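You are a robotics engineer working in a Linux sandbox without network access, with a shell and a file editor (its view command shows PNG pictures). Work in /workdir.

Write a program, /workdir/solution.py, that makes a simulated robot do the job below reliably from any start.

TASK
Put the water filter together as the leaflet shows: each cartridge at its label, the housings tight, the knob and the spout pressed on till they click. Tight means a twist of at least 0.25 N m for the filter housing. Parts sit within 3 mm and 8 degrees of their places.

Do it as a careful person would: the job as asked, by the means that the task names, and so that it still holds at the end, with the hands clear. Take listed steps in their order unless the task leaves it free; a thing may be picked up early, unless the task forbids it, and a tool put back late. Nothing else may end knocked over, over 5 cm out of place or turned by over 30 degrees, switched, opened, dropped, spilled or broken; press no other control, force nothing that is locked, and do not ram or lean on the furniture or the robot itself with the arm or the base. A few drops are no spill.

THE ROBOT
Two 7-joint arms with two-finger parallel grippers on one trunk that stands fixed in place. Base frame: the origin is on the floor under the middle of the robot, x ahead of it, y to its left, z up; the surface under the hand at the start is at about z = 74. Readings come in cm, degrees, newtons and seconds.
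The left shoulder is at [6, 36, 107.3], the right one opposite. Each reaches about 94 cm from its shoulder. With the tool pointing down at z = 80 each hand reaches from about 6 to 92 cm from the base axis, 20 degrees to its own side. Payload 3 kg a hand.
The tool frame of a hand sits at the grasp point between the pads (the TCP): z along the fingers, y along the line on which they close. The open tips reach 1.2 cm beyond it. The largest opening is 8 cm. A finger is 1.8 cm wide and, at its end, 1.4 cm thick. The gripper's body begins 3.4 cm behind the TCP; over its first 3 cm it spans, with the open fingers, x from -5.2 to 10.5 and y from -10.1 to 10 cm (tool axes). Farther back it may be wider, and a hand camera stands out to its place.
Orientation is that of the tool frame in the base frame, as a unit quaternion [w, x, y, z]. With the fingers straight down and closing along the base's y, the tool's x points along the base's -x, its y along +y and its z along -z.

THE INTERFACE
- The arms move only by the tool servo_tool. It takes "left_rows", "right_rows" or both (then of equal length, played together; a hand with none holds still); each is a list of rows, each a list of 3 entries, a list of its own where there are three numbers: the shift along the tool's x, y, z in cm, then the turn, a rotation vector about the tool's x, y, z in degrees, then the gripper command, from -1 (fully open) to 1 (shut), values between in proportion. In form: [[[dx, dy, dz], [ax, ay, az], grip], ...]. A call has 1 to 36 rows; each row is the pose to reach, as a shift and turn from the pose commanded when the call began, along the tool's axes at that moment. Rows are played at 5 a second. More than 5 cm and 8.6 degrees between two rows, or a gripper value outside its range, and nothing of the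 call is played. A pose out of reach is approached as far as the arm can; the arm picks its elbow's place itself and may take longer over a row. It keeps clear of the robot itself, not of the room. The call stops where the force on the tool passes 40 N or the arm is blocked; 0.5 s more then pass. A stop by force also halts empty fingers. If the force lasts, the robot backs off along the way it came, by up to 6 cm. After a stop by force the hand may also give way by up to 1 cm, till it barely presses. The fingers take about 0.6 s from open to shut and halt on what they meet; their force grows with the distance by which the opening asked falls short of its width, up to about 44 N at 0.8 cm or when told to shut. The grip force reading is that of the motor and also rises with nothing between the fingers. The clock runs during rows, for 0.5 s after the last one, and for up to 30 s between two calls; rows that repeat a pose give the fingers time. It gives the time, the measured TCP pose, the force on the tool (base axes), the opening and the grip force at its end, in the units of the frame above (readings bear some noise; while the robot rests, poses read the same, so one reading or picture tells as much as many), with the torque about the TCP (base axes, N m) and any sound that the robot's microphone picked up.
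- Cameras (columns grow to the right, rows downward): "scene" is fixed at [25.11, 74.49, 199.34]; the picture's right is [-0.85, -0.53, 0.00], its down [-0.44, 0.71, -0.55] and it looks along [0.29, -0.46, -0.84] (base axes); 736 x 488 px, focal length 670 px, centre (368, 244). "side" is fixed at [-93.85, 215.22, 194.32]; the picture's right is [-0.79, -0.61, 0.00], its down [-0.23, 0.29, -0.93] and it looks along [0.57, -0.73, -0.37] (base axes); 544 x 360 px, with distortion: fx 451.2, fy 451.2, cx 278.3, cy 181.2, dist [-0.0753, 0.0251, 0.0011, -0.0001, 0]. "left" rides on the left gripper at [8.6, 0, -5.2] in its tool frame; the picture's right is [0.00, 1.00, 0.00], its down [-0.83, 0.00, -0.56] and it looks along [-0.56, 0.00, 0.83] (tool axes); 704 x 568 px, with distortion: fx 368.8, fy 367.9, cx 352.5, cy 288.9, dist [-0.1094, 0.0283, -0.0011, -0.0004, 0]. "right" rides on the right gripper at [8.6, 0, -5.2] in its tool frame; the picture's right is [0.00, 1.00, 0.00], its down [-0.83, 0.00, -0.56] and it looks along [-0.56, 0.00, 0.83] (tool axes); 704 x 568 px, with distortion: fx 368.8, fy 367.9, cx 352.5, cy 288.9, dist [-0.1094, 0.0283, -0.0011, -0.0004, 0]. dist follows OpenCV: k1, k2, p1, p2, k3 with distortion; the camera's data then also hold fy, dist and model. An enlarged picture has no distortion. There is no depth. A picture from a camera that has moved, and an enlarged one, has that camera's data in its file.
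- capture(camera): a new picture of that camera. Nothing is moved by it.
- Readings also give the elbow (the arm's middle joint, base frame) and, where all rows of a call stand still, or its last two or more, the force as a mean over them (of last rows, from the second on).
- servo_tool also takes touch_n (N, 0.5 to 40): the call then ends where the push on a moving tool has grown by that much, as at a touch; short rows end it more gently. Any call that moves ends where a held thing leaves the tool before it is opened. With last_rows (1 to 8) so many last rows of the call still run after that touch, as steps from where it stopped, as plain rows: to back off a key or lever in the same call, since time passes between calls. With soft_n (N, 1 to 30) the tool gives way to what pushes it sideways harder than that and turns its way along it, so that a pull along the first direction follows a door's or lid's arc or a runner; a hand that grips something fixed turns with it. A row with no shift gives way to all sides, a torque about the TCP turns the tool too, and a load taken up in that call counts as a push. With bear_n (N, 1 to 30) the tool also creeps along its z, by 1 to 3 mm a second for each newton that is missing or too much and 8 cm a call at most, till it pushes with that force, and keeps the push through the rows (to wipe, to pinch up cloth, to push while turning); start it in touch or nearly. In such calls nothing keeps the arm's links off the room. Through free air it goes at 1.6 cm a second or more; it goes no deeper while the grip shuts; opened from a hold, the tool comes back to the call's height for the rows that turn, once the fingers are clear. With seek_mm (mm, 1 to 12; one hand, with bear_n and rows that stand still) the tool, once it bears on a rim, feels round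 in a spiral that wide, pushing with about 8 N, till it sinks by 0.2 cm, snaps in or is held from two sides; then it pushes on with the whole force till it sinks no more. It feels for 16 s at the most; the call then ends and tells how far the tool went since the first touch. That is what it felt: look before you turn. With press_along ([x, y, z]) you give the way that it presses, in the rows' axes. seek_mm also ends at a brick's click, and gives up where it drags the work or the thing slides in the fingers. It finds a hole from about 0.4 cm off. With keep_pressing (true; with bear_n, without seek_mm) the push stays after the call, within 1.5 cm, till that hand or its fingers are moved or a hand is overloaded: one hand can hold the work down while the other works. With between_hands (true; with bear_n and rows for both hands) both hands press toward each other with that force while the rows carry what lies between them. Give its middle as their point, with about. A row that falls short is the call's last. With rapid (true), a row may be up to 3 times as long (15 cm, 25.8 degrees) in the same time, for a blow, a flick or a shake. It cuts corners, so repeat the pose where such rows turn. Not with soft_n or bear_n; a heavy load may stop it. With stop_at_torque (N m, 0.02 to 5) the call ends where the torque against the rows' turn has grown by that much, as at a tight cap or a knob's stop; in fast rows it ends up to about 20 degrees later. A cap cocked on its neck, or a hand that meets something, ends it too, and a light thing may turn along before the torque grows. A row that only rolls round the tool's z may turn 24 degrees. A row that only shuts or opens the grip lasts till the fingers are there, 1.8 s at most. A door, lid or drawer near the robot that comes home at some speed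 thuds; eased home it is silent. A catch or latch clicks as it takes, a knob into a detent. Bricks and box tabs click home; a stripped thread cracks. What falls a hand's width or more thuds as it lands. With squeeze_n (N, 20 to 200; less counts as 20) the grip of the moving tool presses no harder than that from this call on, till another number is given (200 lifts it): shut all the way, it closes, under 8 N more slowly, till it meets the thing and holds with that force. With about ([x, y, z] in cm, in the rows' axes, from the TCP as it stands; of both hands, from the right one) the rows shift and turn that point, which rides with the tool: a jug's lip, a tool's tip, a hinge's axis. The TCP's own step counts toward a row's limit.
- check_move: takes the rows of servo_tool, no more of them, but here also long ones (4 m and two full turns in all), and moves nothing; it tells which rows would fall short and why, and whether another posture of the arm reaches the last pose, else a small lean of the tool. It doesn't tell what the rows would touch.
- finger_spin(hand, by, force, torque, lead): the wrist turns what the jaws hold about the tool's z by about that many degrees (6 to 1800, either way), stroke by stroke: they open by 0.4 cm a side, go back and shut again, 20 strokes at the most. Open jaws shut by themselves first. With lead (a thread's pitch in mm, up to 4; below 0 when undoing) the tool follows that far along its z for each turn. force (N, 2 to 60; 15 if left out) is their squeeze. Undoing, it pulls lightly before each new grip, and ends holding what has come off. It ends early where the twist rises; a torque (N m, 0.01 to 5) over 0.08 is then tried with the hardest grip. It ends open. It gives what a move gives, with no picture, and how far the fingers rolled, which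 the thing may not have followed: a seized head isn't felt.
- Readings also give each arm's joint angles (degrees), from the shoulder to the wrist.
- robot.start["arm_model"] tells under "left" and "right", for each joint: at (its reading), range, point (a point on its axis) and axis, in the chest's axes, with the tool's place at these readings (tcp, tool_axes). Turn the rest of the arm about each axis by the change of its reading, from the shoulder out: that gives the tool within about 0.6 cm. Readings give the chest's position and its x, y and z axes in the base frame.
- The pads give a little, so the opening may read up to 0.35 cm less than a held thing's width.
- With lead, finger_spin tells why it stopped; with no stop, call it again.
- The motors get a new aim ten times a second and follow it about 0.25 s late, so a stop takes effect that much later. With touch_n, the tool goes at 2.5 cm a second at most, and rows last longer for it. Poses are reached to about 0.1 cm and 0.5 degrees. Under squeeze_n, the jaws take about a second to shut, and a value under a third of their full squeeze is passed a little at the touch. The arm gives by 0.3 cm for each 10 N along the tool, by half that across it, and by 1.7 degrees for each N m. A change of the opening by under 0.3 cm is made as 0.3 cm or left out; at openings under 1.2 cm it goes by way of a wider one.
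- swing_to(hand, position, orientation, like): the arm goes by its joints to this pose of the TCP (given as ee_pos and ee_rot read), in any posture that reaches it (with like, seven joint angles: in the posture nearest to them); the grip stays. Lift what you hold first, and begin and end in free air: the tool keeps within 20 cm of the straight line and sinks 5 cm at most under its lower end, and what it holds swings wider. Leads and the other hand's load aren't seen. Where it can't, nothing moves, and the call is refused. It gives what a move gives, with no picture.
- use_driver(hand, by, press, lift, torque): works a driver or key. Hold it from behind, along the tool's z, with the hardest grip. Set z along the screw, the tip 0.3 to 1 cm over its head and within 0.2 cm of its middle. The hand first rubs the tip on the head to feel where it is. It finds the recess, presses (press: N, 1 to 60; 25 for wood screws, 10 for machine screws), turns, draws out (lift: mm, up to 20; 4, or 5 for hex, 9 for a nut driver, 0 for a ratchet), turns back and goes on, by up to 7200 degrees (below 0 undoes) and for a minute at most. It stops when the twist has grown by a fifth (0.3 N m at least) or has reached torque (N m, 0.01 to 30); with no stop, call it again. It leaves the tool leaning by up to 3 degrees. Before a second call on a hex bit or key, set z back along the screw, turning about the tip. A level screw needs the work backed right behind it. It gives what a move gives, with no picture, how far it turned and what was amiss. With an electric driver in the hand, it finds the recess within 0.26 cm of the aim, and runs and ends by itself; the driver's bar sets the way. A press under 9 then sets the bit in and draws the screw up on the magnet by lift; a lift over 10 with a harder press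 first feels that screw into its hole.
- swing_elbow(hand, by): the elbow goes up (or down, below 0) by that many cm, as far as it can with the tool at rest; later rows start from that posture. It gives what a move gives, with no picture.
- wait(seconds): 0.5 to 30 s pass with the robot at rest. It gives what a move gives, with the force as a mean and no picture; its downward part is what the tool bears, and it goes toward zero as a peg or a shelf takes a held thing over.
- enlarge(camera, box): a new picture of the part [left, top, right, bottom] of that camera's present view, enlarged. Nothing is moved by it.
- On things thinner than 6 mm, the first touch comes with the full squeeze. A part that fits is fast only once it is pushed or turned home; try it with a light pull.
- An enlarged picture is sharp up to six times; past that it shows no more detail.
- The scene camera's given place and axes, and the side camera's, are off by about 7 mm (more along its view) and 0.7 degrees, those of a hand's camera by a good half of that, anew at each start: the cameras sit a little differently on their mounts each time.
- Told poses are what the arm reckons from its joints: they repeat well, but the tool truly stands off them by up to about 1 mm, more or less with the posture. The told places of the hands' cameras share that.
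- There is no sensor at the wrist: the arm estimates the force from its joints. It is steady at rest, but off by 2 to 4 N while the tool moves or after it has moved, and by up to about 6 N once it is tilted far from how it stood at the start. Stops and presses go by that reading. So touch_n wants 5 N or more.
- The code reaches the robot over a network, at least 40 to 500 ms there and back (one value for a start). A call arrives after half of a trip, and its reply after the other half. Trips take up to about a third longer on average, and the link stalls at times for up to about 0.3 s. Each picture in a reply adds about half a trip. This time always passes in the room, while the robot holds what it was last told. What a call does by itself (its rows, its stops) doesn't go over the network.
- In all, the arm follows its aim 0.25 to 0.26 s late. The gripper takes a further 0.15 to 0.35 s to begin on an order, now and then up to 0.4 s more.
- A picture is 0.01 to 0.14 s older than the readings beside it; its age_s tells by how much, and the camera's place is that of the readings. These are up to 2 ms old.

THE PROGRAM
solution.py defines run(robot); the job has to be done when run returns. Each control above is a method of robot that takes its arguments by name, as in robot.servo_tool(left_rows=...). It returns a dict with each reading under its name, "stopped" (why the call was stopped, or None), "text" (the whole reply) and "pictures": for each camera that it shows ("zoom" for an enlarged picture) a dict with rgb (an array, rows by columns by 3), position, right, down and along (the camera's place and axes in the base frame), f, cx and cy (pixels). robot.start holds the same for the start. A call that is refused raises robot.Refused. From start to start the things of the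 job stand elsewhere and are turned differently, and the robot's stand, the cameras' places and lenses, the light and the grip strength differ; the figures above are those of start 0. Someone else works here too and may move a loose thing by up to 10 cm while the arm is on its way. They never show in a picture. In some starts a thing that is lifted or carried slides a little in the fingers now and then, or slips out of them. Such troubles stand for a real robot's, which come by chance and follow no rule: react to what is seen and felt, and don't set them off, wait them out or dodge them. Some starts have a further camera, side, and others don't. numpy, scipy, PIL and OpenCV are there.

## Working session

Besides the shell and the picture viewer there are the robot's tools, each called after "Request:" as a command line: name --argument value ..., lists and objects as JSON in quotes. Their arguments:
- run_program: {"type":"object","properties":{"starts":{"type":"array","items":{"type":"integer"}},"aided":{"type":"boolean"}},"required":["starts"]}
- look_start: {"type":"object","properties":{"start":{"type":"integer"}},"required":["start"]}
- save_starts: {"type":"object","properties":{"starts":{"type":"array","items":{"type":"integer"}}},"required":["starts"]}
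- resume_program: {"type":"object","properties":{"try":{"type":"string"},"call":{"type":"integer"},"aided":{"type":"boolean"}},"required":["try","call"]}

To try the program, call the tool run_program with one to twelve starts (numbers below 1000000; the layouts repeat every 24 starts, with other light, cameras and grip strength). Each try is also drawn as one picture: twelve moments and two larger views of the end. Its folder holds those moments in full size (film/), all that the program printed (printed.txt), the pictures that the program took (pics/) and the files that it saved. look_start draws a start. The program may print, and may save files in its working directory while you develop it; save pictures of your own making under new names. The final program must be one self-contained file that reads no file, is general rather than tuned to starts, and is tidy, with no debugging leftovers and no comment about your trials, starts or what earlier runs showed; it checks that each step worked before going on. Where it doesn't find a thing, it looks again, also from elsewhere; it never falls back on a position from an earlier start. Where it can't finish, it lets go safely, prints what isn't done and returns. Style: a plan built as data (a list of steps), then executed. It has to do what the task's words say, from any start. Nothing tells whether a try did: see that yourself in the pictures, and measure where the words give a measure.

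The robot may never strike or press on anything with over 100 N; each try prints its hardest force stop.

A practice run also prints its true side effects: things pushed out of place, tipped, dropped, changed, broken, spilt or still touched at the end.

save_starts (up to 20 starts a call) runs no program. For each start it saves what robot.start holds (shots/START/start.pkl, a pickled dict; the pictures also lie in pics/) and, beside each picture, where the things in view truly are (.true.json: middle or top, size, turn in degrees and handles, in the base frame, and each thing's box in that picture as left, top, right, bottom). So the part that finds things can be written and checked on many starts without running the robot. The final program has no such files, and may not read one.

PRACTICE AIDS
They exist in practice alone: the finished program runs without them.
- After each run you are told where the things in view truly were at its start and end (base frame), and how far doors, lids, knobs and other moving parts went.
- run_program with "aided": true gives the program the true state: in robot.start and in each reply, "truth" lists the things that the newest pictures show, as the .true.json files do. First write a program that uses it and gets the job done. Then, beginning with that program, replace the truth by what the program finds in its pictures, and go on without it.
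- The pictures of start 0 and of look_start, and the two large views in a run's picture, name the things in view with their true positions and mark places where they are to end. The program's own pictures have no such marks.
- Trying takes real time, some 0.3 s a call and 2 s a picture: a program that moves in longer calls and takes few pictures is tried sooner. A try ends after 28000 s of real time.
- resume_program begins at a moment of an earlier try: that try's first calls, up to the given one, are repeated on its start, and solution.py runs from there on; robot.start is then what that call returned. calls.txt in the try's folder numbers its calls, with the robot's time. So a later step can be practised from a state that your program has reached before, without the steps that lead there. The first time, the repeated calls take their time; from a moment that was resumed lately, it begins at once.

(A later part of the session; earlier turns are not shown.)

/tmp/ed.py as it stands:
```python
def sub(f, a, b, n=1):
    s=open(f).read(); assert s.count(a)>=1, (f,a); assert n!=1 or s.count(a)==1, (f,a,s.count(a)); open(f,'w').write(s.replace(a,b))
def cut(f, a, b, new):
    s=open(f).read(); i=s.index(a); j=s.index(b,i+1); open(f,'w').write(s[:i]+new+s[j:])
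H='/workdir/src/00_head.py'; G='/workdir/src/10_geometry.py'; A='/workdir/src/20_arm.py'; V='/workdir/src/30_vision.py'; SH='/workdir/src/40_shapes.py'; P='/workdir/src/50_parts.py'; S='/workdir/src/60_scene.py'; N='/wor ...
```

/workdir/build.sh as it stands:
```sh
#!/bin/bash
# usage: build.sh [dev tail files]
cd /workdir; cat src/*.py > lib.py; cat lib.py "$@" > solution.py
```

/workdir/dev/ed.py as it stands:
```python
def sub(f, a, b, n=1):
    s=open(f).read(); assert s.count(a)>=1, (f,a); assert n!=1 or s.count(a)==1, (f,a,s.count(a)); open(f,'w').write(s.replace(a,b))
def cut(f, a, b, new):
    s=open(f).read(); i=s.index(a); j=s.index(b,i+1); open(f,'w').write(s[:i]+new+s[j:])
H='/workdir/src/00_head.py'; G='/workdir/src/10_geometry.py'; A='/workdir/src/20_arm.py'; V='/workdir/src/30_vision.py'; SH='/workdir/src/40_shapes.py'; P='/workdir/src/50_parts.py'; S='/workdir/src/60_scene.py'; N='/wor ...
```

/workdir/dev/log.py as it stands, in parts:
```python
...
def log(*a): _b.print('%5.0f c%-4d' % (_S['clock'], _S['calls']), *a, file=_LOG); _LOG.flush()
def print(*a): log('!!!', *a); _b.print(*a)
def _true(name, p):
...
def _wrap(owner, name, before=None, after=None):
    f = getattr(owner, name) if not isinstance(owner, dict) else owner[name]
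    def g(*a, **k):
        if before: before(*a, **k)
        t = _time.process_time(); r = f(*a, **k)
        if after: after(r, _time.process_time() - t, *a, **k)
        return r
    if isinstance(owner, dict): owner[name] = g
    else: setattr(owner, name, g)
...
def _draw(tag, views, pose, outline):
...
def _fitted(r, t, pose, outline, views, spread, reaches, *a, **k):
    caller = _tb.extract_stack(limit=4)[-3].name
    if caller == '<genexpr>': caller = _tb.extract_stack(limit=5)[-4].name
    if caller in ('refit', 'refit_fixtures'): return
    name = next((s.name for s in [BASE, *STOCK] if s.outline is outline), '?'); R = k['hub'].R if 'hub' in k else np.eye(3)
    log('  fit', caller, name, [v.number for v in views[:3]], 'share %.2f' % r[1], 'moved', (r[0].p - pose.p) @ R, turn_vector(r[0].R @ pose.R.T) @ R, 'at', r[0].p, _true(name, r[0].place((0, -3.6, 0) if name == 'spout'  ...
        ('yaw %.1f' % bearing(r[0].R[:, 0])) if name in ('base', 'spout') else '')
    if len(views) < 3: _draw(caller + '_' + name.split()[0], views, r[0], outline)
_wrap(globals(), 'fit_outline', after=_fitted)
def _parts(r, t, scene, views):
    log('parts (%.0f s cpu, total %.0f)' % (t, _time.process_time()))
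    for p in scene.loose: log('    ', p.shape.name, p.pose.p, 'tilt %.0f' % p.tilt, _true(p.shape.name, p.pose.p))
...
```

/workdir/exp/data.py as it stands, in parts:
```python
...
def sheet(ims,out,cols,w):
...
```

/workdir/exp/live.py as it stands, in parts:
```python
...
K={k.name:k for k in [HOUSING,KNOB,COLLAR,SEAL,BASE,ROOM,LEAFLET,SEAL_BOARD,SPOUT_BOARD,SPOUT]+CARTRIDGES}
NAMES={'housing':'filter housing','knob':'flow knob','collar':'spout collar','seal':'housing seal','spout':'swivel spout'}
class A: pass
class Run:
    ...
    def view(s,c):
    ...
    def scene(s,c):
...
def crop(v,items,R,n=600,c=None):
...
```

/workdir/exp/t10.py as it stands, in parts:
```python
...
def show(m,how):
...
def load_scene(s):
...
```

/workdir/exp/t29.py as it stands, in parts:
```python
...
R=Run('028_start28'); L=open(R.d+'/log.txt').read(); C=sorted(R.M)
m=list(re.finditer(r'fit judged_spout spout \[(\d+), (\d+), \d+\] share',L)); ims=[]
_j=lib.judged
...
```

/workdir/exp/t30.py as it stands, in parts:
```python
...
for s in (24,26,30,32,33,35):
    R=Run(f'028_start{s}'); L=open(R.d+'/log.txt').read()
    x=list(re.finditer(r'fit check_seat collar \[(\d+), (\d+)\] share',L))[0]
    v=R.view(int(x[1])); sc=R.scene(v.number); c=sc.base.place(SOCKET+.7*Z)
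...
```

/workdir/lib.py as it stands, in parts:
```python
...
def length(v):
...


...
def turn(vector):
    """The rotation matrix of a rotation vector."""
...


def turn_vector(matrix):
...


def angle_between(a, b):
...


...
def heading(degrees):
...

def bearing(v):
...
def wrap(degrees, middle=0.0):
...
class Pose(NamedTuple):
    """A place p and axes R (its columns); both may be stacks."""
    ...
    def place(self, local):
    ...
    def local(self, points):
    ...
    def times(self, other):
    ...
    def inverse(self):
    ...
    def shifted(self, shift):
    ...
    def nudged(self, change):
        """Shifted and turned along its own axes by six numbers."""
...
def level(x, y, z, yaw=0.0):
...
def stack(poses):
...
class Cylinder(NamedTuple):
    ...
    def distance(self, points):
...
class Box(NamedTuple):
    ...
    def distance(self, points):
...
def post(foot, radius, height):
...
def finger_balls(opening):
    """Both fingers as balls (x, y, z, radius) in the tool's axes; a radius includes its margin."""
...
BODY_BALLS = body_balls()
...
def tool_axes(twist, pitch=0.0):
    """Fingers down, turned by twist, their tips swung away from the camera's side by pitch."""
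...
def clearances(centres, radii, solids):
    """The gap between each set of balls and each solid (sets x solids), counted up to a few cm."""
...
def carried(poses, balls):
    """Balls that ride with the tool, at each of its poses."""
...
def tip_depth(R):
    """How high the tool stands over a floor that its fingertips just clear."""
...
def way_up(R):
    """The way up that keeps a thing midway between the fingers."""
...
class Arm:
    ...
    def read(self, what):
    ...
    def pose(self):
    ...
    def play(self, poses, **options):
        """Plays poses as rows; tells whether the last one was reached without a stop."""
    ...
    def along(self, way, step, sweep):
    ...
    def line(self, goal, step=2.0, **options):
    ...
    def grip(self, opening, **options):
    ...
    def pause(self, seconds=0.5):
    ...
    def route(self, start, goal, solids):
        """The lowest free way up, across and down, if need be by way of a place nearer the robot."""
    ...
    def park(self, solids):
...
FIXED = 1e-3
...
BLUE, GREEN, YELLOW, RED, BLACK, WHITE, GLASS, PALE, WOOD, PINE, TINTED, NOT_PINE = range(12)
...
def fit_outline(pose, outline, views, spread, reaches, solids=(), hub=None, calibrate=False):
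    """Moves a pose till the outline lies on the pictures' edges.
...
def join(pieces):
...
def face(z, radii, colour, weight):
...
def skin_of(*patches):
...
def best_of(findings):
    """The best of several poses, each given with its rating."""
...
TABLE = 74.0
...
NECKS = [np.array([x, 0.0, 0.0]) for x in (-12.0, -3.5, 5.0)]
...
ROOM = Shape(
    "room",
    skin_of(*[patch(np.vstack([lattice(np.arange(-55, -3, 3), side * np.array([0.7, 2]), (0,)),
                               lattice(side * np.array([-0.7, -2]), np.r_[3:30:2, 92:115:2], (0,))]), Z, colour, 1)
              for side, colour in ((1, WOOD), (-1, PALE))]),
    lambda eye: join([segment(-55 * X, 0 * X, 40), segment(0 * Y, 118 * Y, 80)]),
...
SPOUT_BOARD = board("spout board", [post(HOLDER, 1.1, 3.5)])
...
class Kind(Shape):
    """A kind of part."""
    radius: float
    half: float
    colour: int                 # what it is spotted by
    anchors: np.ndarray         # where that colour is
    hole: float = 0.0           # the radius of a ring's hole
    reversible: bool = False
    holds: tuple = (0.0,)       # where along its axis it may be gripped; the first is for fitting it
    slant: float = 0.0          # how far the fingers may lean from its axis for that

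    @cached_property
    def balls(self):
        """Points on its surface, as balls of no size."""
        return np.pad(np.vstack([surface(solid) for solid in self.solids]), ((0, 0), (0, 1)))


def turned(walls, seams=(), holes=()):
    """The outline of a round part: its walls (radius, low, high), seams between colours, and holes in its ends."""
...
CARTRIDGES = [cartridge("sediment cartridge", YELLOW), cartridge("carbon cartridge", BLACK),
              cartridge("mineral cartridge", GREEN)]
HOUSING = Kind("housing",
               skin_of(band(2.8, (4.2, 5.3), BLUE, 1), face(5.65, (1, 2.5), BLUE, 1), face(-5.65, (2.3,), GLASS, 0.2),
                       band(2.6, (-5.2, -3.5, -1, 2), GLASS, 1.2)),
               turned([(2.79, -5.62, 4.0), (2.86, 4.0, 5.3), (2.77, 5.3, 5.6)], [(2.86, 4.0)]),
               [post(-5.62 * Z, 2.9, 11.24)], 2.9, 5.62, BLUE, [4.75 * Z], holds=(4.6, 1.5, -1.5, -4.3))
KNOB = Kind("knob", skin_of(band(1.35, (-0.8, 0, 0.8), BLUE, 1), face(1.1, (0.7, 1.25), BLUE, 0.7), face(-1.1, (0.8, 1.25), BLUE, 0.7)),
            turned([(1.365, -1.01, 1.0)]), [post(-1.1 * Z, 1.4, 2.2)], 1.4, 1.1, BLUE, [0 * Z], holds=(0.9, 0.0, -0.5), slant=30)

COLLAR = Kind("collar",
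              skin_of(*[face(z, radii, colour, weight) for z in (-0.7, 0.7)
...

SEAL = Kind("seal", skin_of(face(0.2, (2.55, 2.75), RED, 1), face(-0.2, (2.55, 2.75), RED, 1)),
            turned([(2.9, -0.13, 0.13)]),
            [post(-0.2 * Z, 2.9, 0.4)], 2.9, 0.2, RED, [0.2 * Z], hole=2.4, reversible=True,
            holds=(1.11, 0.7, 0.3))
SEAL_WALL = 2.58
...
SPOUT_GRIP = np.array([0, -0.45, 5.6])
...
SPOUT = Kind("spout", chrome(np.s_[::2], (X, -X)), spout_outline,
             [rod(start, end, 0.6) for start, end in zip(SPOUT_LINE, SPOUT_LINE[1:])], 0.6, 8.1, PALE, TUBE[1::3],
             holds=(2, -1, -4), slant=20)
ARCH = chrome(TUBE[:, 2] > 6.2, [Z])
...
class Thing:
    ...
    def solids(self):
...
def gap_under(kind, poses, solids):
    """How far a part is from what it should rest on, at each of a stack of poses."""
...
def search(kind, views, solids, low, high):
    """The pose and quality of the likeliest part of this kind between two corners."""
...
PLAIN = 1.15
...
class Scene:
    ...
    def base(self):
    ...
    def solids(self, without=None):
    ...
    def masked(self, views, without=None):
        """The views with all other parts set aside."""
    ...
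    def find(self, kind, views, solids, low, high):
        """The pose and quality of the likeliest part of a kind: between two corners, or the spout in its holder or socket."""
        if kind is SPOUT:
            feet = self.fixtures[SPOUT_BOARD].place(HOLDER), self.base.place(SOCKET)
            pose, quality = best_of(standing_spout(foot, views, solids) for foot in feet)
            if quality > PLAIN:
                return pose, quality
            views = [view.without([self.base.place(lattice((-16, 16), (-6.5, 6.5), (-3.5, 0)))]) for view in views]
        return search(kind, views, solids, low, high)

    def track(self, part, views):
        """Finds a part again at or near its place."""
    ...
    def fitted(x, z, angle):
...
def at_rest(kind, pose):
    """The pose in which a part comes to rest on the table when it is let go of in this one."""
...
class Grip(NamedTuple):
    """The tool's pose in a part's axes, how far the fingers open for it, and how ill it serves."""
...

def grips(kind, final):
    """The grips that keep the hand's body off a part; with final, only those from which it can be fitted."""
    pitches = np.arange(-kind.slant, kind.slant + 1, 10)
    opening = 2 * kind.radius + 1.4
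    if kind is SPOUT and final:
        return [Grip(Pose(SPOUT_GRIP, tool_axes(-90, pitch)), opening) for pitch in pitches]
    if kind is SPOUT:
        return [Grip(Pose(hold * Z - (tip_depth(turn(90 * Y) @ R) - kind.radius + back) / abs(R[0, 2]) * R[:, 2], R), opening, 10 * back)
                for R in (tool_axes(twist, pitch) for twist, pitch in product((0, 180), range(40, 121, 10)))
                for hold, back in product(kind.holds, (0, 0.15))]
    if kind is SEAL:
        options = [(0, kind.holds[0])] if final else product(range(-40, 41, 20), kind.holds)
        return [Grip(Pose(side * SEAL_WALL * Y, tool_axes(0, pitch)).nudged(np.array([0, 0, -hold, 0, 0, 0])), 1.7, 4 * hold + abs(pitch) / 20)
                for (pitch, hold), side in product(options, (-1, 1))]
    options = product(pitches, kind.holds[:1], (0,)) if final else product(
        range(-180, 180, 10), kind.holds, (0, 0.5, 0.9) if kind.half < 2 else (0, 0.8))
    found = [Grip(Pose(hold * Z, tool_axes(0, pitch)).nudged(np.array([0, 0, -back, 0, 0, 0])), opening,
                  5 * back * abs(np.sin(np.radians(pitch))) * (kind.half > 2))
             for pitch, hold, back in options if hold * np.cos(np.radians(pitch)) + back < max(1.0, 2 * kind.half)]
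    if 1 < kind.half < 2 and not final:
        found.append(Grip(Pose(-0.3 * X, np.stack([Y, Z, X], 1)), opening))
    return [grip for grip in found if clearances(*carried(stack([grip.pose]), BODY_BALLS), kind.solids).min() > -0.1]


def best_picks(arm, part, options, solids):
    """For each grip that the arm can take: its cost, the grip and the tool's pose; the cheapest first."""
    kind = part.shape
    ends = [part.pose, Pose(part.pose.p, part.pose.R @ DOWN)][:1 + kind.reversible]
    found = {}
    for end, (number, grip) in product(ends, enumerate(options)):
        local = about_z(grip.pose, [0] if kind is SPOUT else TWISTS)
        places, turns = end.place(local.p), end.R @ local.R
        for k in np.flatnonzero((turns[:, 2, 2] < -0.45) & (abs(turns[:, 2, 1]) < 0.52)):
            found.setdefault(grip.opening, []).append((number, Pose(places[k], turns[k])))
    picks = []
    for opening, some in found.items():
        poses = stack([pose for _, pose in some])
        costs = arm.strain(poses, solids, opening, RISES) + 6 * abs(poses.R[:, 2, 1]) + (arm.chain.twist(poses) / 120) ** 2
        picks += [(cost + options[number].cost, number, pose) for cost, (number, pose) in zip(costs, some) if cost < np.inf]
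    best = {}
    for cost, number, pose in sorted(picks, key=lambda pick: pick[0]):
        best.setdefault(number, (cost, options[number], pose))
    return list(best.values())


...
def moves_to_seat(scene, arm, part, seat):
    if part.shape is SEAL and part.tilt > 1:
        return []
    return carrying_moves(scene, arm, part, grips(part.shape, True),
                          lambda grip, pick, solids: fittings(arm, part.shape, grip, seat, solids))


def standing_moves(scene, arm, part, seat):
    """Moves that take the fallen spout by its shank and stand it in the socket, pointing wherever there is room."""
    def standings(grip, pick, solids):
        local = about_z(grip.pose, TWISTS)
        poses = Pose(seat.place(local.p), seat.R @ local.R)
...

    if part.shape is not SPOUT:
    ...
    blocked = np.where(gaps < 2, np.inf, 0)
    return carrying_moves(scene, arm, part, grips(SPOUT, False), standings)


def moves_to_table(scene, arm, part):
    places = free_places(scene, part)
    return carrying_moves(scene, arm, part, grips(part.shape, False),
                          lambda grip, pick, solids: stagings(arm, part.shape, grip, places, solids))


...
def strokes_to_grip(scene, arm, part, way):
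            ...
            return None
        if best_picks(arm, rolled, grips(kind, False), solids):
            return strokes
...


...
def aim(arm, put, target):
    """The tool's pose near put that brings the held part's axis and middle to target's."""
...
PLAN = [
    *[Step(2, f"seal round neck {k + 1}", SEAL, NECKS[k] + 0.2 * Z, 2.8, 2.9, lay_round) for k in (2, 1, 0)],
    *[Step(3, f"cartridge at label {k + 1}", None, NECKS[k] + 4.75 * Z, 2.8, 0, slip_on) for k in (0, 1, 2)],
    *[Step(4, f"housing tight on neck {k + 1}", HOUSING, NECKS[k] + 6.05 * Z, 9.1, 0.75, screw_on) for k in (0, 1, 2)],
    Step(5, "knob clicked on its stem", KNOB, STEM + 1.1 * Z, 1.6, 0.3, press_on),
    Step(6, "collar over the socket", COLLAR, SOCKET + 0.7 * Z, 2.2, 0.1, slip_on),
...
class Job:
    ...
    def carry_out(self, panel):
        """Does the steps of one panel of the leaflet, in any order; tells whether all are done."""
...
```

```bash
cd /workdir; cat > /tmp/e6.py <<'E'
exec(open('/workdir/dev/ed.py').read())
cut(N,"def grips(kind, final):","def best_picks(",'''def backed(place, R, back):
    """The tool's pose with these axes, drawn back from place along its fingers."""
    return Pose(place - back * R[:, 2], R)


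def spout_grips(final):
    """Grips on the spout's bend from above, or on its shank from either side as it lies."""
    if final:
        return [Grip(Pose(SPOUT_GRIP, tool_axes(-90, pitch)), 2.6) for pitch in range(-20, 21, 10)]
    sides = [tool_axes(twist, pitch) for twist, pitch in product((0, 180), range(40, 121, 10))]
    return [Grip(backed(hold * Z, R, (tip_depth(turn(90 * Y) @ R) - SPOUT.radius + spare) / abs(R[0, 2])), 2.6, 10 * spare)
            for R, hold, spare in product(sides, SPOUT.holds, (0, 0.15))]


def seal_grips(final):
    """Grips on the seal's wall, with one finger inside it."""
    options = [(0, SEAL.holds[0])] if final else product(range(-40, 41, 20), SEAL.holds)
    return [Grip(backed(side * SEAL_WALL * Y, tool_axes(0, pitch), hold), 1.7, 4 * hold + abs(pitch) / 20)
            for (pitch, hold), side in product(options, (-1, 1))]


def round_grips(kind, final):
    """Grips across a round part, and on the two ends of a short one."""
    opening = 2 * kind.radius + 1.4
    options = product(range(-kind.slant, kind.slant + 1, 10), kind.holds[:1], (0,)) if final else product(
        range(-180, 180, 10), kind.holds, (0, 0.5, 0.9) if kind.half < 2 else (0, 0.8))
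    found = [Grip(backed(hold * Z, tool_axes(0, pitch), back), opening, 5 * back * abs(np.sin(np.radians(pitch))) * (kind.half > 2))
             for pitch, hold, back in options if hold * np.cos(np.radians(pitch)) + back < max(1.0, 2 * kind.half)]
    if 1 < kind.half < 2 and not final:
        found.append(Grip(Pose(-0.3 * X, np.stack([Y, Z, X], 1)), opening))
    return found


def grips(kind, final):
    """The grips that keep the hand's body off a part; with final, only those from which it can be fitted."""
    found = {SPOUT: spout_grips, SEAL: seal_grips}.get(kind, partial(round_grips, kind))(final)
    return [grip for grip in found if clearances(*carried(stack([grip.pose]), BODY_BALLS), kind.solids).min() > -0.1]


''')
sub(P,"holds=(2, -1, -4), slant=20)","holds=(2, -1, -4))")
sub(P,"    slant: float = 0.0          #","    slant: int = 0              #")
cut(P,'COLLAR = Kind("collar",','SEAL = Kind(','''
def collar(colour, ground):
    """The chrome collar as it looks on a ground."""
    zones = ((1.3, 1.65), colour, 1), ((0.75,), ground, 0.3), ((2.2,), ground, 0.7)
    return Kind("collar", skin_of(*[face(z, *zone) for z, zone in product((-0.7, 0.7), zones)]),
                turned([(1.78, -0.68, 0.68)], holes=list(product((1.11, 1.8), (-0.61, 0.61)))),
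                [post(-0.7 * Z, 1.8, 1.4)], 1.8, 0.7, colour, [0.7 * Z], hole=1.15, reversible=True, holds=(0.9, 0.3), slant=30)


COLLAR, COLLAR_ON_BASE = collar(PALE, WOOD), collar(TINTED, WHITE)

''')
E
python3 /tmp/e6.py; ./build.sh; cd exp; export OMP_NUM_THREADS=1 OPENBLAS_NUM_THREADS=1; python3 -c "
from live import *
for k in (SPOUT,SEAL,KNOB,COLLAR,HOUSING,CARTRIDGES[0]): print(k.name,len(grips(k,True)),len(grips(k,False)))
for g in grips(SPOUT,False)[:30]: print(g.pose.p,g.pose.R[:,2],g.cost,clearances(*carried(stack([g.pose]),finger_balls(2.6)),SPOUT.solids).min().round(2))
"
cat > t31.py <<'E'
from live import *
import re,time
for s in range(24,36):
    if s%2!=int(sys.argv[1]): continue
    R=Run(f'028_start{s}'); L=open(R.d+'/log.txt').read(); C=sorted(R.M)
    sets=[]
    m=list(re.finditer(r'fit judged_spout spout \[(\d+), (\d+), \d+\] share',L))
    for x in m[:1]+m[1:][-1:]:
        k=C.index(int(x[1])); cs=C[k:k+12]; sets.append(('survey',cs,cs[-1]))
    for x in list(re.finditer(r'fit check_seat collar \[(\d+), (\d+)\] share',L))[:1]: sets.append(('seat',[int(x[1]),int(x[2])],int(x[2])))
    for tag,cs,c in sets:
        vs=[R.view(c) for c in cs]; cc=C[min(C.index(c)+(13 if tag=='survey' and cs[0]<10 else 0),len(C)-1)]; sc=R.scene(cc); t=R.M[c]['truth']['spout collar'][0]
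        sc.loose=[p for p in sc.loose if p.shape is not COLLAR]; sc.fitted=[p for p in sc.fitted if p.shape is not COLLAR]
        mv=sc.masked(vs); t0=time.time()
        p,q=search(COLLAR_ON_BASE,mv,sc.solids(),sc.base.p-(7,16,0),sc.base.p+(7,16,0))
        print(s,'%-7s'%tag,cs[0],'true',sc.base.local(np.array(t['centre'])),'q %.2f'%q,p and sc.base.local(p.p),'%.1fs'%(time.time()-t0),flush=True)
E
python3 t31.py 0 > o1.txt 2>&1 & python3 t31.py 1 > o2.txt 2>&1; wait; cat o1.txt o2.txt | sort -k2,2 -k1,1
```

```text
spout 4 96
seal 2 30
knob 7 325
collar 7 204
housing 1 96
sediment cartridge 7 116
[-0.98  0.    3.17] [ 0.64  0.   -0.77] 0 0.62
[-1.13  0.    3.35] [ 0.64  0.   -0.77] 1.5 0.63
[-1.02  0.    2.85] [ 0.77  0.   -0.64] 0 0.62
[-1.17  0.    2.98] [ 0.77  0.   -0.64] 1.5 0.64
[-1.17 -0.   -0.02] [ 0.77  0.   -0.64] 1.5 0.64
[-1.17 -0.   -3.02] [ 0.77  0.   -0.64] 1.5 0.64
[-1.01  0.    2.58] [ 0.87  0.   -0.5 ] 0 0.62
[-1.16  0.    2.67] [ 0.87  0.   -0.5 ] 1.5 0.63
[-1.01 -0.   -0.42] [ 0.87  0.   -0.5 ] 0 0.62
[-1.16 -0.   -0.33] [ 0.87  0.   -0.5 ] 1.5 0.63
[-1.01 -0.   -3.42] [ 0.87  0.   -0.5 ] 0 0.62
[-1.16 -0.   -3.33] [ 0.87  0.   -0.5 ] 1.5 0.63
[-0.96  0.    2.35] [ 0.94  0.   -0.34] 0 0.63
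[-1.11  0.    2.4 ] [ 0.94  0.   -0.34] 1.5 0.62
[-0.96 -0.   -0.65] [ 0.94  0.   -0.34] 0 0.63
[-1.11 -0.   -0.6 ] [ 0.94  0.   -0.34] 1.5 0.62
[-0.96 -0.   -3.65] [ 0.94  0.   -0.34] 0 0.63
[-1.11 -0.   -3.6 ] [ 0.94  0.   -0.34] 1.5 0.62
[-0.86  0.    2.15] [ 0.98  0.   -0.17] 0 0.63
[-1.01  0.    2.18] [ 0.98  0.   -0.17] 1.5 0.62
[-0.86 -0.   -0.85] [ 0.98  0.   -0.17] 0 0.63
[-1.01 -0.   -0.82] [ 0.98  0.   -0.17] 1.5 0.62
[-0.86 -0.   -3.85] [ 0.98  0.   -0.17] 0 0.63
[-1.01 -0.   -3.82] [ 0.98  0.   -0.17] 1.5 0.62
[-0.72  0.    2.  ] [ 1.  0. -0.] 0 0.65
[-0.87  0.    2.  ] [ 1.  0. -0.] 1.5 0.66
[-0.72 -0.   -1.  ] [ 1.  0. -0.] 0 0.65
[-0.87 -0.   -1.  ] [ 1.  0. -0.] 1.5 0.66
[-0.72 -0.   -4.  ] [ 1.  0. -0.] 0 0.65
[-0.87 -0.   -4.  ] [ 1.  0. -0.] 1.5 0.66
24 seat    755 true [12.46 -2.84  0.7 ] q 0.88 [12.68 -2.61  1.36] 0.5s
25 seat    1018 true [12.57 -2.63  0.7 ] q 1.06 [12.51 -2.65  0.7 ] 0.4s
26 seat    751 true [12.51 -2.72  0.7 ] q 1.35 [12.53 -2.78  0.7 ] 0.4s
28 seat    729 true [12.49 -2.7   0.7 ] q 1.21 [12.52 -2.77  0.7 ] 0.4s
30 seat    645 true [12.49 -2.83  0.7 ] q 1.08 [12.61 -2.88  0.7 ] 0.4s
31 seat    738 true [12.45 -3.    0.7 ] q 1.30 [12.59 -2.89  0.7 ] 0.7s
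32 seat    845 true [12.91 -2.95  0.71] q 1.02 [12.96 -2.98  0.71] 0.5s
33 seat    787 true [12.52 -2.78  0.7 ] q 1.15 [12.49 -2.7   0.7 ] 0.4s
34 seat    666 true [12.54 -2.8   0.7 ] q 1.22 [12.6  -2.78  0.7 ] 0.4s
35 seat    773 true [12.61 -2.94  0.7 ] q 0.95 [12.8  -2.79  1.54] 0.4s
24 survey  400 true [42.11  7.54 -2.8 ] q 0.85 [-10.85  -5.99   0.7 ] 2.2s
24 survey  5 true [42.12  7.54 -2.8 ] q 1.03 [-3.66  0.09  0.7 ] 1.6s
25 survey  1362 true [12.45 -2.64  0.7 ] q 1.24 [12.43 -2.79  0.7 ] 1.8s
25 survey  5 true [ 27.55 -10.67  -2.  ] q 0.93 [ 5.06 -0.26  1.18] 1.4s
26 survey  401 true [45.03 -0.56 -1.6 ] q 0.64 [-13.84   8.42  -0.7 ] 1.5s
26 survey  5 true [45.   -0.46 -1.6 ] q 0.93 [-3.49 -0.34  0.7 ] 1.5s
27 survey  5 true [  6.56 -11.45  -2.8 ] q 1.07 [5.01 0.16 0.7 ] 1.3s
28 survey  1018 true [12.5  -2.81  0.7 ] q 1.35 [12.46 -2.81  0.7 ] 0.9s
28 survey  5 true [ 36.86 -17.18  -2.8 ] q 0.97 [-3.73  0.08  0.7 ] 1.8s
29 survey  5 true [ 24.48 -11.14  -2.8 ] q 0.90 [ 5.03 -0.28  0.99] 1.3s
29 survey  928 true [24.54 -9.42 -2.76] q 0.83 [-13.64  -5.71   0.69] 1.3s
30 survey  398 true [ 18.51 -10.56  -2.8 ] q 0.81 [-12.85  -6.08   1.66] 1.6s
30 survey  5 true [ 18.43 -10.49  -2.8 ] q 1.10 [4.79 0.09 0.7 ] 2.1s
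31 survey  161 true [ 22.79 -15.49  -2.8 ] q 0.98 [-3.61 -0.23  0.7 ] 1.3s
31 survey  5 true [ 22.63 -15.59  -2.8 ] q 0.93 [ 5.02 -0.27  1.21] 1.7s
32 survey  1111 true [12.61 -2.76  0.7 ] q 1.37 [12.52 -2.8   0.7 ] 0.4s
32 survey  5 true [ 15.78 -10.97  -2.8 ] q 1.12 [4.8  0.01 0.7 ] 1.2s
33 survey  5 true [ 19.76 -10.94  -2.1 ] q 0.94 [-11.97  -0.32   0.7 ] 1.2s
33 survey  531 true [ 19.84 -10.34  -2.1 ] q 0.83 [-10.56  -5.98   0.7 ] 1.2s
34 survey  5 true [49.07  7.82 -2.8 ] q 0.81 [ 5.05 -0.23  1.08] 1.2s
34 survey  602 true [48.77 10.63 -2.8 ] q 0.76 [-10.97  -4.05   0.7 ] 1.7s
35 survey  432 true [ 14.98 -17.28  -2.8 ] q 0.78 [12.5   4.86  0.7 ] 1.4s
35 survey  5 true [ 15.09 -17.    -2.8 ] q 0.94 [-3.78 -0.1   0.7 ] 1.6s
```

```bash
cd /workdir; cat > /tmp/e7.py <<'E'
exec(open('/workdir/dev/ed.py').read())
sub(S,'''        return search(kind, views, solids, low, high)

''','''        found = search(kind, views, solids, low, high)
        if kind is COLLAR and found[1] < PLAIN and any(part.shape is HOUSING for part in self.fitted):
            pose, quality = search(COLLAR_ON_BASE, views, solids, self.base.p - (9, 17, 0), self.base.p + (9, 17, 0))
            found = best_of([found, (pose, quality + 0.1)])
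        return found

''')
sub(S,'''"""The pose and quality of the likeliest part of a kind: between two corners, or the spout in its holder or socket."""''',
 '''"""The pose and quality of the likeliest part of a kind between two corners, or at one of its own places."""''')
E
python3 /tmp/e7.py; ./build.sh; cd exp; export OMP_NUM_THREADS=1 OPENBLAS_NUM_THREADS=1; grep -n "knob" ../runs/028_start29/log.txt | cut -c1-200 | head -20
cat > t32.py <<'E'
from t10 import *
np.set_printoptions(precision=1,suppress=True)
rng=np.random.default_rng(int(sys.argv[1]))
def fill(sc,n):
    for st in PLAN[:n]:
        kind=st.kind or CARTRIDGES[np.argmin(length(np.array(NECKS)-st.seat))]
        sc.loose.remove([p for p in sc.loose if p.shape is kind][0]); sc.fitted.append(Thing(kind,level(*st.seat)))
def drop(kind,p,R,solids):
    """rests the part by minimising its height over small tilts"""
    best=None
    for k in range(150):
        Rk=turn(rng.normal(size=3)*(1,1,0)*(0 if k==0 else 8 if k<70 else 2))@(R if best is None or k<70 else best.R)
        zs=np.arange(TABLE+.3,TABLE+12,.05); g=gap_under(kind,Pose(np.array([[*p[:2],z] for z in zs]),np.tile(Rk,(len(zs),1,1))),solids)
        bad=np.flatnonzero(g<0); z=zs[min(bad.max()+1,len(zs)-1)] if len(bad) else zs[0]
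        if best is None or z<best.p[2]: best=Pose(np.array([*p[:2],z]),Rk)
    return best
if __name__=='__main__':
  for trial in range(int(sys.argv[2])):
    s=rng.integers(24,36); sc,arms=load_scene(s); fill(sc,11); part=sc.loose[0]; st=PLAN[-1]; seat=sc.base.times(level(*st.seat+st.rest*Z))
    a=rng.random(); p=a*part.pose.p+(1-a)*seat.p+rng.normal(size=3)*7; p[1]=max(p[1],sc.fixtures[ROOM].p[1]+9)
    R=turn(rng.uniform(0,360)*Z)@turn(rng.choice([-90,90])*Y); c=R@np.array([0,-2,1.]); 
    solids=[x for x in sc.solids(part) if x.distance(p*(1,1,0)+77*Z)<14]; part.pose=drop(SPOUT,p,R,solids)
    if part.pose.p[2]>TABLE+4.5: continue
    out=[]; t=time.time()
    for n in range(4):
        for how in (moves_to_seat,standing_moves,moves_to_table):
            M=sorted([m for a in arms for m in (how(sc,a,part) if how is moves_to_table else how(sc,a,part,seat))],key=lambda m:m.cost)
            if M: break
        if not M: out.append('NONE'); break
        m=M[0]; w=m.arm.route(m.pick.shifted(4.5*Z),m.put.shifted(3.5*Z),sc.solids(part)) 
        m.arm.held=Thing(SPOUT,m.pick.inverse().times(part.pose)); m.arm.opening=1.2; m.arm.reply=dict(m.arm.reply); m.arm.reply[m.arm.name+'_gripper_width']=1.2
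        w=m.arm.route(m.pick.shifted(4.5*way_up(m.pick.R)),m.put.shifted(3.5*Z),sc.solids(part)); m.arm.held=None
        out.append(show(m,how)+(' NOROUTE' if w is None else ''))
        new=m.put.times(m.pick.inverse()).times(part.pose)
        if how is moves_to_seat: break
        part.pose=at_rest(SPOUT,new) if how is moves_to_table else new; out[-1]+=' yaw %d'%wrap(bearing(new.R[:,0])-bearing(seat.R[:,0]))
    print(s,'%.0fs'%(time.time()-t),sc.base.local(p)[:2],'\n      '.join(['']+out),flush=True)
E
timeout 500 python3 t32.py 1 14 > o1.txt 2>&1 & timeout 500 python3 t32.py 2 14 > o2.txt 2>&1; wait; cat o1.txt o2.txt | cut -c1-170
```

```text
21:  102 c73        knob [ 63.54 -28.38  75.35] tilt 90 TRUE d [ 0.06 -0.12  0.05] tilt 90 yaw 2.0
114:  452 c269       knob [ 63.44 -28.24  75.67] tilt 105 TRUE d [ 0.16 -0.26 -0.27] tilt 90 yaw 2.0
277: 1348 c631  ===== knob clicked on its stem real 4346 cpu 160
278: 1348 c631    move set_down right knob [ 63.44 -28.24  75.67] cost 14.0 pick[tw -81 lean 25] put[tw 90 lean 9] [45.    1.06 76.29] 3.7s
279: 1361 c638    track knob [ 63.58 -28.48  75.35] tilt 90 TRUE d [ 0.02 -0.02  0.05] tilt 90 yaw 2.0 0.8s
280: 1361 c638  !!! knob clicked on its stem: no part for it can be taken
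285: 1421 c683       knob [ 63.4  -28.22  75.67] tilt 105 TRUE d [ 0.2  -0.28 -0.27] tilt 90 yaw 2.0
288: 1421 c683    move set_down right knob [ 63.4  -28.22  75.67] cost 14.5 pick[tw -79 lean 25] put[tw 90 lean 9] [45.    1.06 76.29] 3.3s
289: 1440 c689    track knob [ 63.55 -28.44  75.35] tilt 90 TRUE d [ 0.05 -0.06  0.05] tilt 90 yaw 2.0 0.3s
290: 1440 c689  !!! knob clicked on its stem: no part for it can be taken
296: 1500 c734       knob [ 63.44 -28.24  75.64] tilt 106 TRUE d [ 0.16 -0.26 -0.24] tilt 90 yaw 2.0
299: 1500 c734    move set_down right knob [ 63.44 -28.24  75.64] cost 14.0 pick[tw -81 lean 25] put[tw 90 lean 9] [45.    1.06 76.29] 2.5s
300: 1520 c741    track knob [ 63.56 -28.46  75.35] tilt 90 TRUE d [ 0.04 -0.04  0.05] tilt 90 yaw 2.0 0.3s
301: 1520 c741  !!! knob clicked on its stem: no part for it can be taken
306: 1578 c785       knob [ 63.54 -28.38  75.35] tilt 90 TRUE d [ 0.06 -0.12  0.05] tilt 90 yaw 2.0
309: 1578 c785  !!! knob clicked on its stem: no part for it can be taken
314: 1640 c828       knob [ 63.5  -28.39  75.35] tilt 90 TRUE d [ 0.1  -0.11  0.05] tilt 90 yaw 2.0
317: 1640 c828  !!! knob clicked on its stem: no part for it can be taken
322: 1703 c871       knob [ 63.56 -28.38  75.35] tilt 90 TRUE d [ 0.04 -0.12  0.05] tilt 90 yaw 2.0
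325: 1703 c871  !!! knob clicked on its stem: no part for it can be taken
29 0s [47.3  0.9] 
      NONE
34 1s [27.9  1.2] 
      g_moves right spout [ 65. -40.  76.] cost 3.4 pick[tw   94 lean 29] put[tw   90 lean 59] at [ 61. -24.  86.] tilt 0 yaw 0
      to_seat right spout [ 61. -24.  86.] cost 5.3 pick[tw  180 lean  0] put[tw  180 lean  0] at [ 61. -24.  86.] tilt 0
35 1s [33.3 -8.2] 
      g_moves right spout [ 64. -35.  76.] cost 8.1 pick[tw -133 lean 39] put[tw   65 lean 49] at [ 67. -14.  86.] tilt 0 yaw 150
      to_seat right spout [ 67. -14.  86.] cost 3.0 pick[tw  -24 lean  0] put[tw  185 lean  0] at [ 67. -14.  86.] tilt 0
25 0s [44.7 11.3] 
      NONE
24 0s [23.3  2.5] 
      NONE
32 1s [25.  11.5] 
      g_moves right spout [ 74. -21.  76.] cost 5.7 pick[tw  -63 lean 29] put[tw  107 lean 59] at [61. -7. 86.] tilt 0 yaw -157
      to_seat left spout [61. -7. 86.] cost 3.0 pick[tw   17 lean  0] put[tw -185 lean  0] at [61. -7. 86.] tilt 0
34 1s [21.4 -3.1] 
      g_moves right spout [ 61. -33.  77.] cost 3.4 pick[tw  -60 lean 40] put[tw   90 lean 59] at [ 61. -24.  86.] tilt 0 yaw 0
      to_seat right spout [ 61. -24.  86.] cost 5.3 pick[tw  180 lean  0] put[tw  180 lean  0] at [ 61. -24.  86.] tilt 0
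30 0s [36.6  3. ] 
      NONE
26 2s [34.3 -8.7] 
      g_moves right spout [ 65. -46.  76.] cost 5.6 pick[tw   78 lean 30] put[tw   61 lean 59] at [ 67. -24.  86.] tilt 0 yaw 142
      to_seat right spout [ 67. -24.  86.] cost 3.1 pick[tw  -28 lean  0] put[tw  188 lean  0] at [ 67. -24.  86.] tilt 0
27 1s [18.3 -7.7] 
      g_moves right spout [ 58. -18.  75.] cost 9.0 pick[tw  182 lean  0] put[tw   90 lean 89] at [ 63. -13.  86.] tilt 0 yaw 0
      to_seat left spout [ 63. -13.  86.] cost 5.2 pick[tw -179 lean  0] put[tw -179 lean  0] at [ 63. -13.  86.] tilt 0
25 1s [22.1 -9.4] 
      g_moves right spout [ 66. -24.  75.] cost 6.0 pick[tw  154 lean 38] put[tw   93 lean 59] at [ 72. -14.  86.] tilt 0 yaw 0
      to_seat right spout [ 72. -14.  86.] cost 5.4 pick[tw  183 lean  0] put[tw  183 lean  0] at [ 72. -14.  86.] tilt 0
33 0s [17.3 11.9] 
      NONE
32 0s [33.8 -9.5] 
      NONE
34 1s [37.3 -4.7] 
      g_moves right spout [ 59. -49.  76.] cost 3.2 pick[tw   82 lean 29] put[tw   90 lean 59] at [ 61. -24.  86.] tilt 0 yaw 0
      to_seat right spout [ 61. -24.  86.] cost 5.3 pick[tw  180 lean  0] put[tw  180 lean  0] at [ 61. -24.  86.] tilt 0
27 0s [33.6  3.7] 
      NONE
32 0s [28.6 -6.5] 
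      NONE
33 0s [7.8 8. ] 
      NONE
31 0s [ 3.2 -8.2] 
      NONE
28 1s [21.9 -4.4] 
      g_moves right spout [ 64. -23.  77.] cost 6.5 pick[tw  -81 lean 46] put[tw   94 lean 60] at [ 65. -14.  86.] tilt 0 yaw 0
      to_seat left spout [ 65. -14.  86.] cost 5.2 pick[tw -175 lean  9] put[tw -175 lean  9] at [ 65. -14.  86.] tilt 0
35 2s [27.5  2.7] 
      g_moves right spout [ 74. -28.  76.] cost 6.4 pick[tw   11 lean 19] put[tw  117 lean 69] at [ 67. -14.  86.] tilt 0 yaw -157
      to_seat right spout [ 67. -14.  86.] cost 3.1 pick[tw   27 lean  0] put[tw  185 lean  0] at [ 67. -14.  86.] tilt 0
27 0s [27.8 -6.5] 
      NONE
29 1s [19.2  4.2] 
      g_moves right spout [ 70. -30.  77.] cost 10.2 pick[tw  -25 lean 28] put[tw  114 lean 79] at [ 62. -24.  86.] tilt 0 yaw -157
      to_seat right spout [ 62. -24.  86.] cost 3.0 pick[tw   24 lean  0] put[tw  181 lean  0] at [ 62. -24.  86.] tilt 0
24 1s [26.1  2.2] 
      g_moves right spout [ 74. -21.  76.] cost 7.4 pick[tw  193 lean  9] put[tw   96 lean 79] at [67. -8. 86.] tilt 0 yaw 0
      to_seat left spout [67. -8. 86.] cost 5.1 pick[tw -173 lean  0] put[tw -173 lean  0] at [67. -8. 86.] tilt 0
25 1s [ 35.5 -15.2] 
      g_moves right spout [ 61. -37.  75.] cost 5.4 pick[tw   31 lean 29] put[tw   93 lean 59] at [ 72. -14.  86.] tilt 0 yaw 0
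      to_seat right spout [ 72. -14.  86.] cost 5.4 pick[tw  183 lean  0] put[tw  183 lean  0] at [ 72. -14.  86.] tilt 0
32 1s [25.6 -0.3] 
      g_moves right spout [ 62. -21.  76.] cost 5.9 pick[tw  -83 lean 29] put[tw  107 lean 59] at [61. -7. 86.] tilt 0 yaw -157
      to_seat left spout [61. -7. 86.] cost 3.0 pick[tw   17 lean  0] put[tw -185 lean  0] at [61. -7. 86.] tilt 0
24 0s [ 9.5 11.3] 
      NONE
```

```bash
cd /workdir; cat > /tmp/e8.py <<'E'
exec(open('/workdir/dev/ed.py').read())
cut(N,"def spout_grips(final):","def seal_grips(",'''def spout_grips(final, up):
    """Grips on the spout's bend from above, or on its shank from the side that is up as it lies."""
    if final:
        return [Grip(Pose(SPOUT_GRIP, tool_axes(-90, pitch)), 2.6) for pitch in range(-20, 21, 10)]
    found = []
    for pitch, hold, spare in product(range(40, 121, 10), SPOUT.holds, (0, 0.15, 0.3)):
        R = tool_axes(bearing(-up), pitch)
        back = (tip_depth(tool_axes(0, pitch - 90)) - SPOUT.radius + spare) / np.sin(np.radians(pitch))
        found.append(Grip(backed(hold * Z, R, back), 2.6, 15 * spare))
    return found


''')
cut(N,"def grips(kind, final):","def best_picks(",'''def grips(part, final):
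    """The grips that keep the hand's body off a part; with final, only those from which it can be fitted."""
    kind = part.shape
    found = spout_grips(final, part.pose.R[2]) if kind is SPOUT else seal_grips(final) if kind is SEAL else round_grips(kind, final)
    return [grip for grip in found if clearances(*carried(stack([grip.pose]), BODY_BALLS), kind.solids).min() > -0.1]


''')
sub(N,"grips(part.shape, True)","grips(part, True)"); sub(N,"grips(part.shape, False)","grips(part, False)"); sub(N,"grips(SPOUT, False)","grips(part, False)"); sub(N,"grips(kind, False), solids","grips(part, False), solids")
E
python3 /tmp/e8.py; ./build.sh; cd exp; export OMP_NUM_THREADS=1 OPENBLAS_NUM_THREADS=1; sed -i "s/if not M: out.append('NONE'); break/if not M: out.append('NONE %s %s'%(part.pose.p,part.pose.R[2].round(2).tolist())); pickle.dump((s,tuple(part.pose)),open('none%s_%d.pkl'%(sys.argv[1],trial),'wb')); break/" t32.py
timeout 500 python3 t32.py 1 24 > o1.txt 2>&1 & timeout 500 python3 t32.py 2 24 > o2.txt 2>&1; wait; cat o1.txt o2.txt | grep -B1 -E "NONE|NOROUTE|Error"| cut -c1-170; cat o1.txt o2.txt | grep -c to_seat
```

```text
25 0s [44.7 11.3] 
      NONE [ 88.5 -44.8  74.5] [0.89, -0.45, 0.0]
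--
33 0s [17.3 11.9] 
      NONE [ 84.5 -22.9  74.7] [-0.91, -0.42, 0.01]
--
32 0s [28.6 -6.5] 
      NONE [ 55.8 -23.1  74.8] [0.94, -0.33, 0.03]
33 0s [7.8 8. ] 
      NONE [ 80.4 -13.5  77.3] [0.94, -0.02, 0.33]
31 0s [ 3.2 -8.2] 
      NONE [60.7 -4.5 76.9] [0.94, -0.16, 0.29]
--
24 0s [ 9.5 11.3] 
      NONE [80.9 -3.6 74.5] [0.85, -0.52, -0.01]
25 0s [18.7  5.4] 
      NONE [ 80.8 -19.3  74.6] [0.96, -0.27, 0.0]
--
28 0s [22.8 11. ] 
      NONE [ 79.3 -23.1  74.9] [0.96, -0.27, 0.04]
34
```

```bash
cd /workdir; sed -i 's/holds=(2, -1, -4))/holds=(2, -1, -4, -7))/' src/50_parts.py; ./build.sh; cd exp; export OMP_NUM_THREADS=1 OPENBLAS_NUM_THREADS=1; cat > t33.py <<'E'
from t10 import *
import live
R=live.Run('028_start29'); C=sorted(R.M); c=[k for k in C if 631<k<=638][-1]
sc=R.scene(c); _,arms=load_scene(29); part=[p for p in sc.loose if p.shape is KNOB][0]
vs=[R.view(k) for k in C if 631<k<=638]; sc.track(part,vs); print(part.pose.p,part.pose.R[:,2],sc.base.local(part.pose.p),sc.fixtures[SPOUT_BOARD].local(part.pose.p))
rng=np.random.default_rng(0); p0=part.pose
for k in range(6):
    part.pose=Pose(p0.p+rng.normal(size=3)*(.1,.1,0)*(k>0),turn(rng.normal()*3*Z*(k>0))@p0.R)
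    M=sorted([m for a in arms for m in moves_to_table(sc,a,part)],key=lambda m:m.cost)
    print(len(M), M and (show(M[0],moves_to_table), part.pose.local(M[0].pick.p), part.pose.R.T@M[0].pick.R[:,2]))
ims=[live.crop(v,[(KNOB,p0)],8,500) for v in vs]; sheet(ims,'../v/a.png',2,500)
E
python3 t33.py
```

```text
[ 63.58 -28.48  75.35] [-0.09  1.    0.  ] [17.3  -0.68 -2.15] [-14.39  -3.76   0.15]
11 ('o_table right knob [ 64. -28.  75.] cost 14.4 pick[tw  -84 lean 20] put[tw   89 lean 19] at [45.  0. 75.] tilt 90', array([-0.  ,  0.85, -0.81]), array([-0.  , -0.94,  0.34]))
10 ('o_table right knob [ 64. -28.  75.] cost 14.7 pick[tw  -81 lean 20] put[tw   89 lean 19] at [45.  0. 75.] tilt 90', array([-0.  ,  0.85, -0.81]), array([-0.  , -0.94,  0.34]))
16 ('o_table right knob [ 64. -29.  75.] cost 14.2 pick[tw  -84 lean 20] put[tw   89 lean 19] at [45.  0. 75.] tilt 90', array([-0.  ,  0.85, -0.81]), array([-0.  , -0.94,  0.34]))
16 ('o_table right knob [ 63. -29.  75.] cost 14.2 pick[tw  -86 lean 20] put[tw   89 lean 19] at [45.  0. 75.] tilt 90', array([-0.  ,  0.85, -0.81]), array([-0.  , -0.94,  0.34]))
10 ('o_table right knob [ 64. -29.  75.] cost 14.6 pick[tw  -81 lean 20] put[tw   89 lean 19] at [45.  0. 75.] tilt 90', array([-0.  ,  0.85, -0.81]), array([-0.  , -0.94,  0.34]))
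10 ('o_table right knob [ 64. -28.  75.] cost 14.6 pick[tw  -83 lean 30] put[tw   90 lean 29] at [45.  0. 75.] tilt 89', array([-0.  ,  0.78, -0.95]), array([-0.  , -0.87,  0.5 ]))
```

View /workdir/v/a.png

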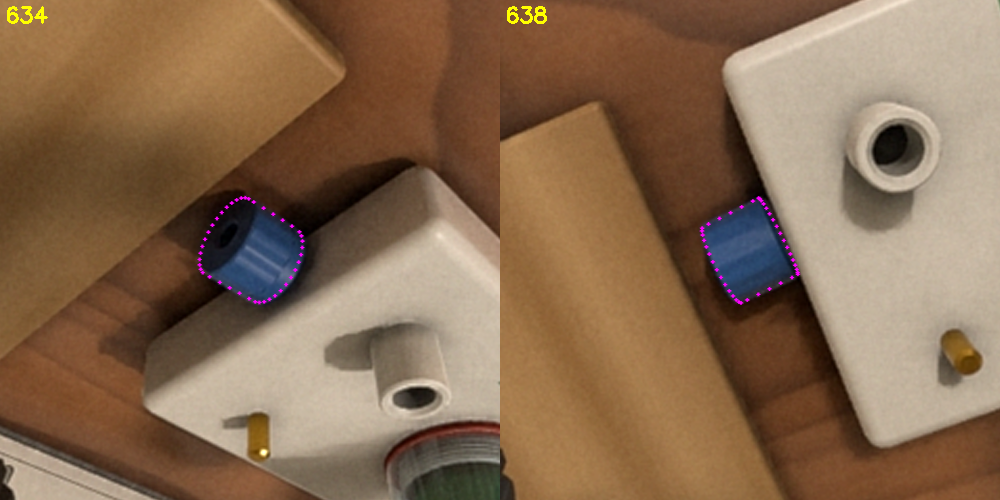

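```bash
cd /workdir; cat > /tmp/e9.py <<'E'
exec(open('/workdir/dev/ed.py').read())
L='/workdir/dev/log.py'
cut(L,"    caller = _tb.extract_stack(limit=4)","    name = next(","""    caller = next(f.name for f in _tb.extract_stack()[::-1] if f.name not in ('g', '<genexpr>', 'best_of', '_fitted'))
    if caller in ('refit', 'refit_fixtures', 'fitted') or caller == 'standing_spout' and r[1] < .25: return
""")
sub(L,"def _parts(r","""_see_held = see_held
def see_held(arm, view):
    was = arm.held.pose
    try: _see_held(arm, view)
    finally:
        kind, now = arm.held.shape, arm.pose.times(arm.held.pose)
        share = fit_outline.plain(now, kind.outline, [view], [FIXED] * 6, (0.1,))[1]
        log('  see_held', kind.name, [view.number], 'share %.2f' % share, 'moved', arm.held.pose.p - was.p, turn_vector(arm.held.pose.R @ was.R.T), _true(kind.name, now.place((0, -3.6, 0) if kind is SPOUT else (0, 0, 0))), 'est tilt %.1f yaw %.1f' % (angle_between(now.R[:, 2], Z), bearing(now.R[:, 0])))
        _draw('held_' + kind.name.split()[0], [view], now, kind.outline)
_recover = Job.recover
def _recover_logged(job):
    import sys
    if sys.exc_info()[0] is not Setback: log(_tb.format_exc())
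    _recover(job)
Job.recover = _recover_logged
def _parts(r""")
sub(L,"    if isinstance(owner, dict): owner[name] = g","    g.plain = f\n    if isinstance(owner, dict): owner[name] = g")
E
python3 /tmp/e9.py
cat > dev/t_spout.py <<'E'
# spout only, with injected faults
_key = lambda robot: int(abs(robot.start['right_ee_pos'][0]) * 1000) + int(robot.start['pictures']['scene']['rgb'][:8].sum())
def _run(robot):
    rng = np.random.default_rng(_key(robot)); mode = rng.choice(['drop', 'drop', 'drop', 'yaw', 'off']); todo = [mode] + (['yaw'] if mode == 'off' else ['off'] if mode == 'yaw' else [])
    line_up = Job.line_up
    def faulty(job, arm, put, step):
        if 'drop' in todo:
            todo.remove('drop')
            goal = job.scene.base.times(aim(arm, put, level(*step.seat + 3.7 * Z)))
            poses = arm.along([arm.pose] + arm.route(arm.pose, goal, job.scene.solids()), 2.5, 7.5)
            arm.play(poses[:rng.integers(3, len(poses))])
            o = arm.opening; arm.grip(arm.width + .6); arm.pause(1); arm.grip(o); log('######## DROP', job.scene.base.local(arm.pose.p))
        goal = line_up(job, arm, put, step)
        if 'yaw' in todo:
            todo.remove('yaw'); s = goal.times(arm.held.pose)
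            goal = s.nudged(np.r_[0, 0, 0, 0, 0, 11.]).times(arm.held.pose.inverse()); log('######## YAW')
        if 'off' in todo:
            todo.remove('off'); goal = goal.shifted(.6 * heading(rng.uniform(0, 360))); log('######## OFF')
        arm.line(goal.shifted(3.6 * Z))
        return goal
    Job.line_up = faulty
    job = Job(robot); log('MODE', todo); log('RESULT', job.carry_out(PLAN[11:]))
    t = _S['truth']['swivel spout'][0]; log('FINAL', job.scene.base.local(np.array(t['centre'])), t['yaw'], _S['truth']['filter base'][0]['yaw'])
    for arm in job.arms: arm.park(job.scene.solids())
SETBACKS = 4
E
./build.sh dev/log.py dev/t_spout.py; python3 -c "
import ast;ast.parse(open('solution.py').read())"; python3 -m pyflakes lib.py 2>&1 | head
```

```text
python3.13: No module named pyflakes
```

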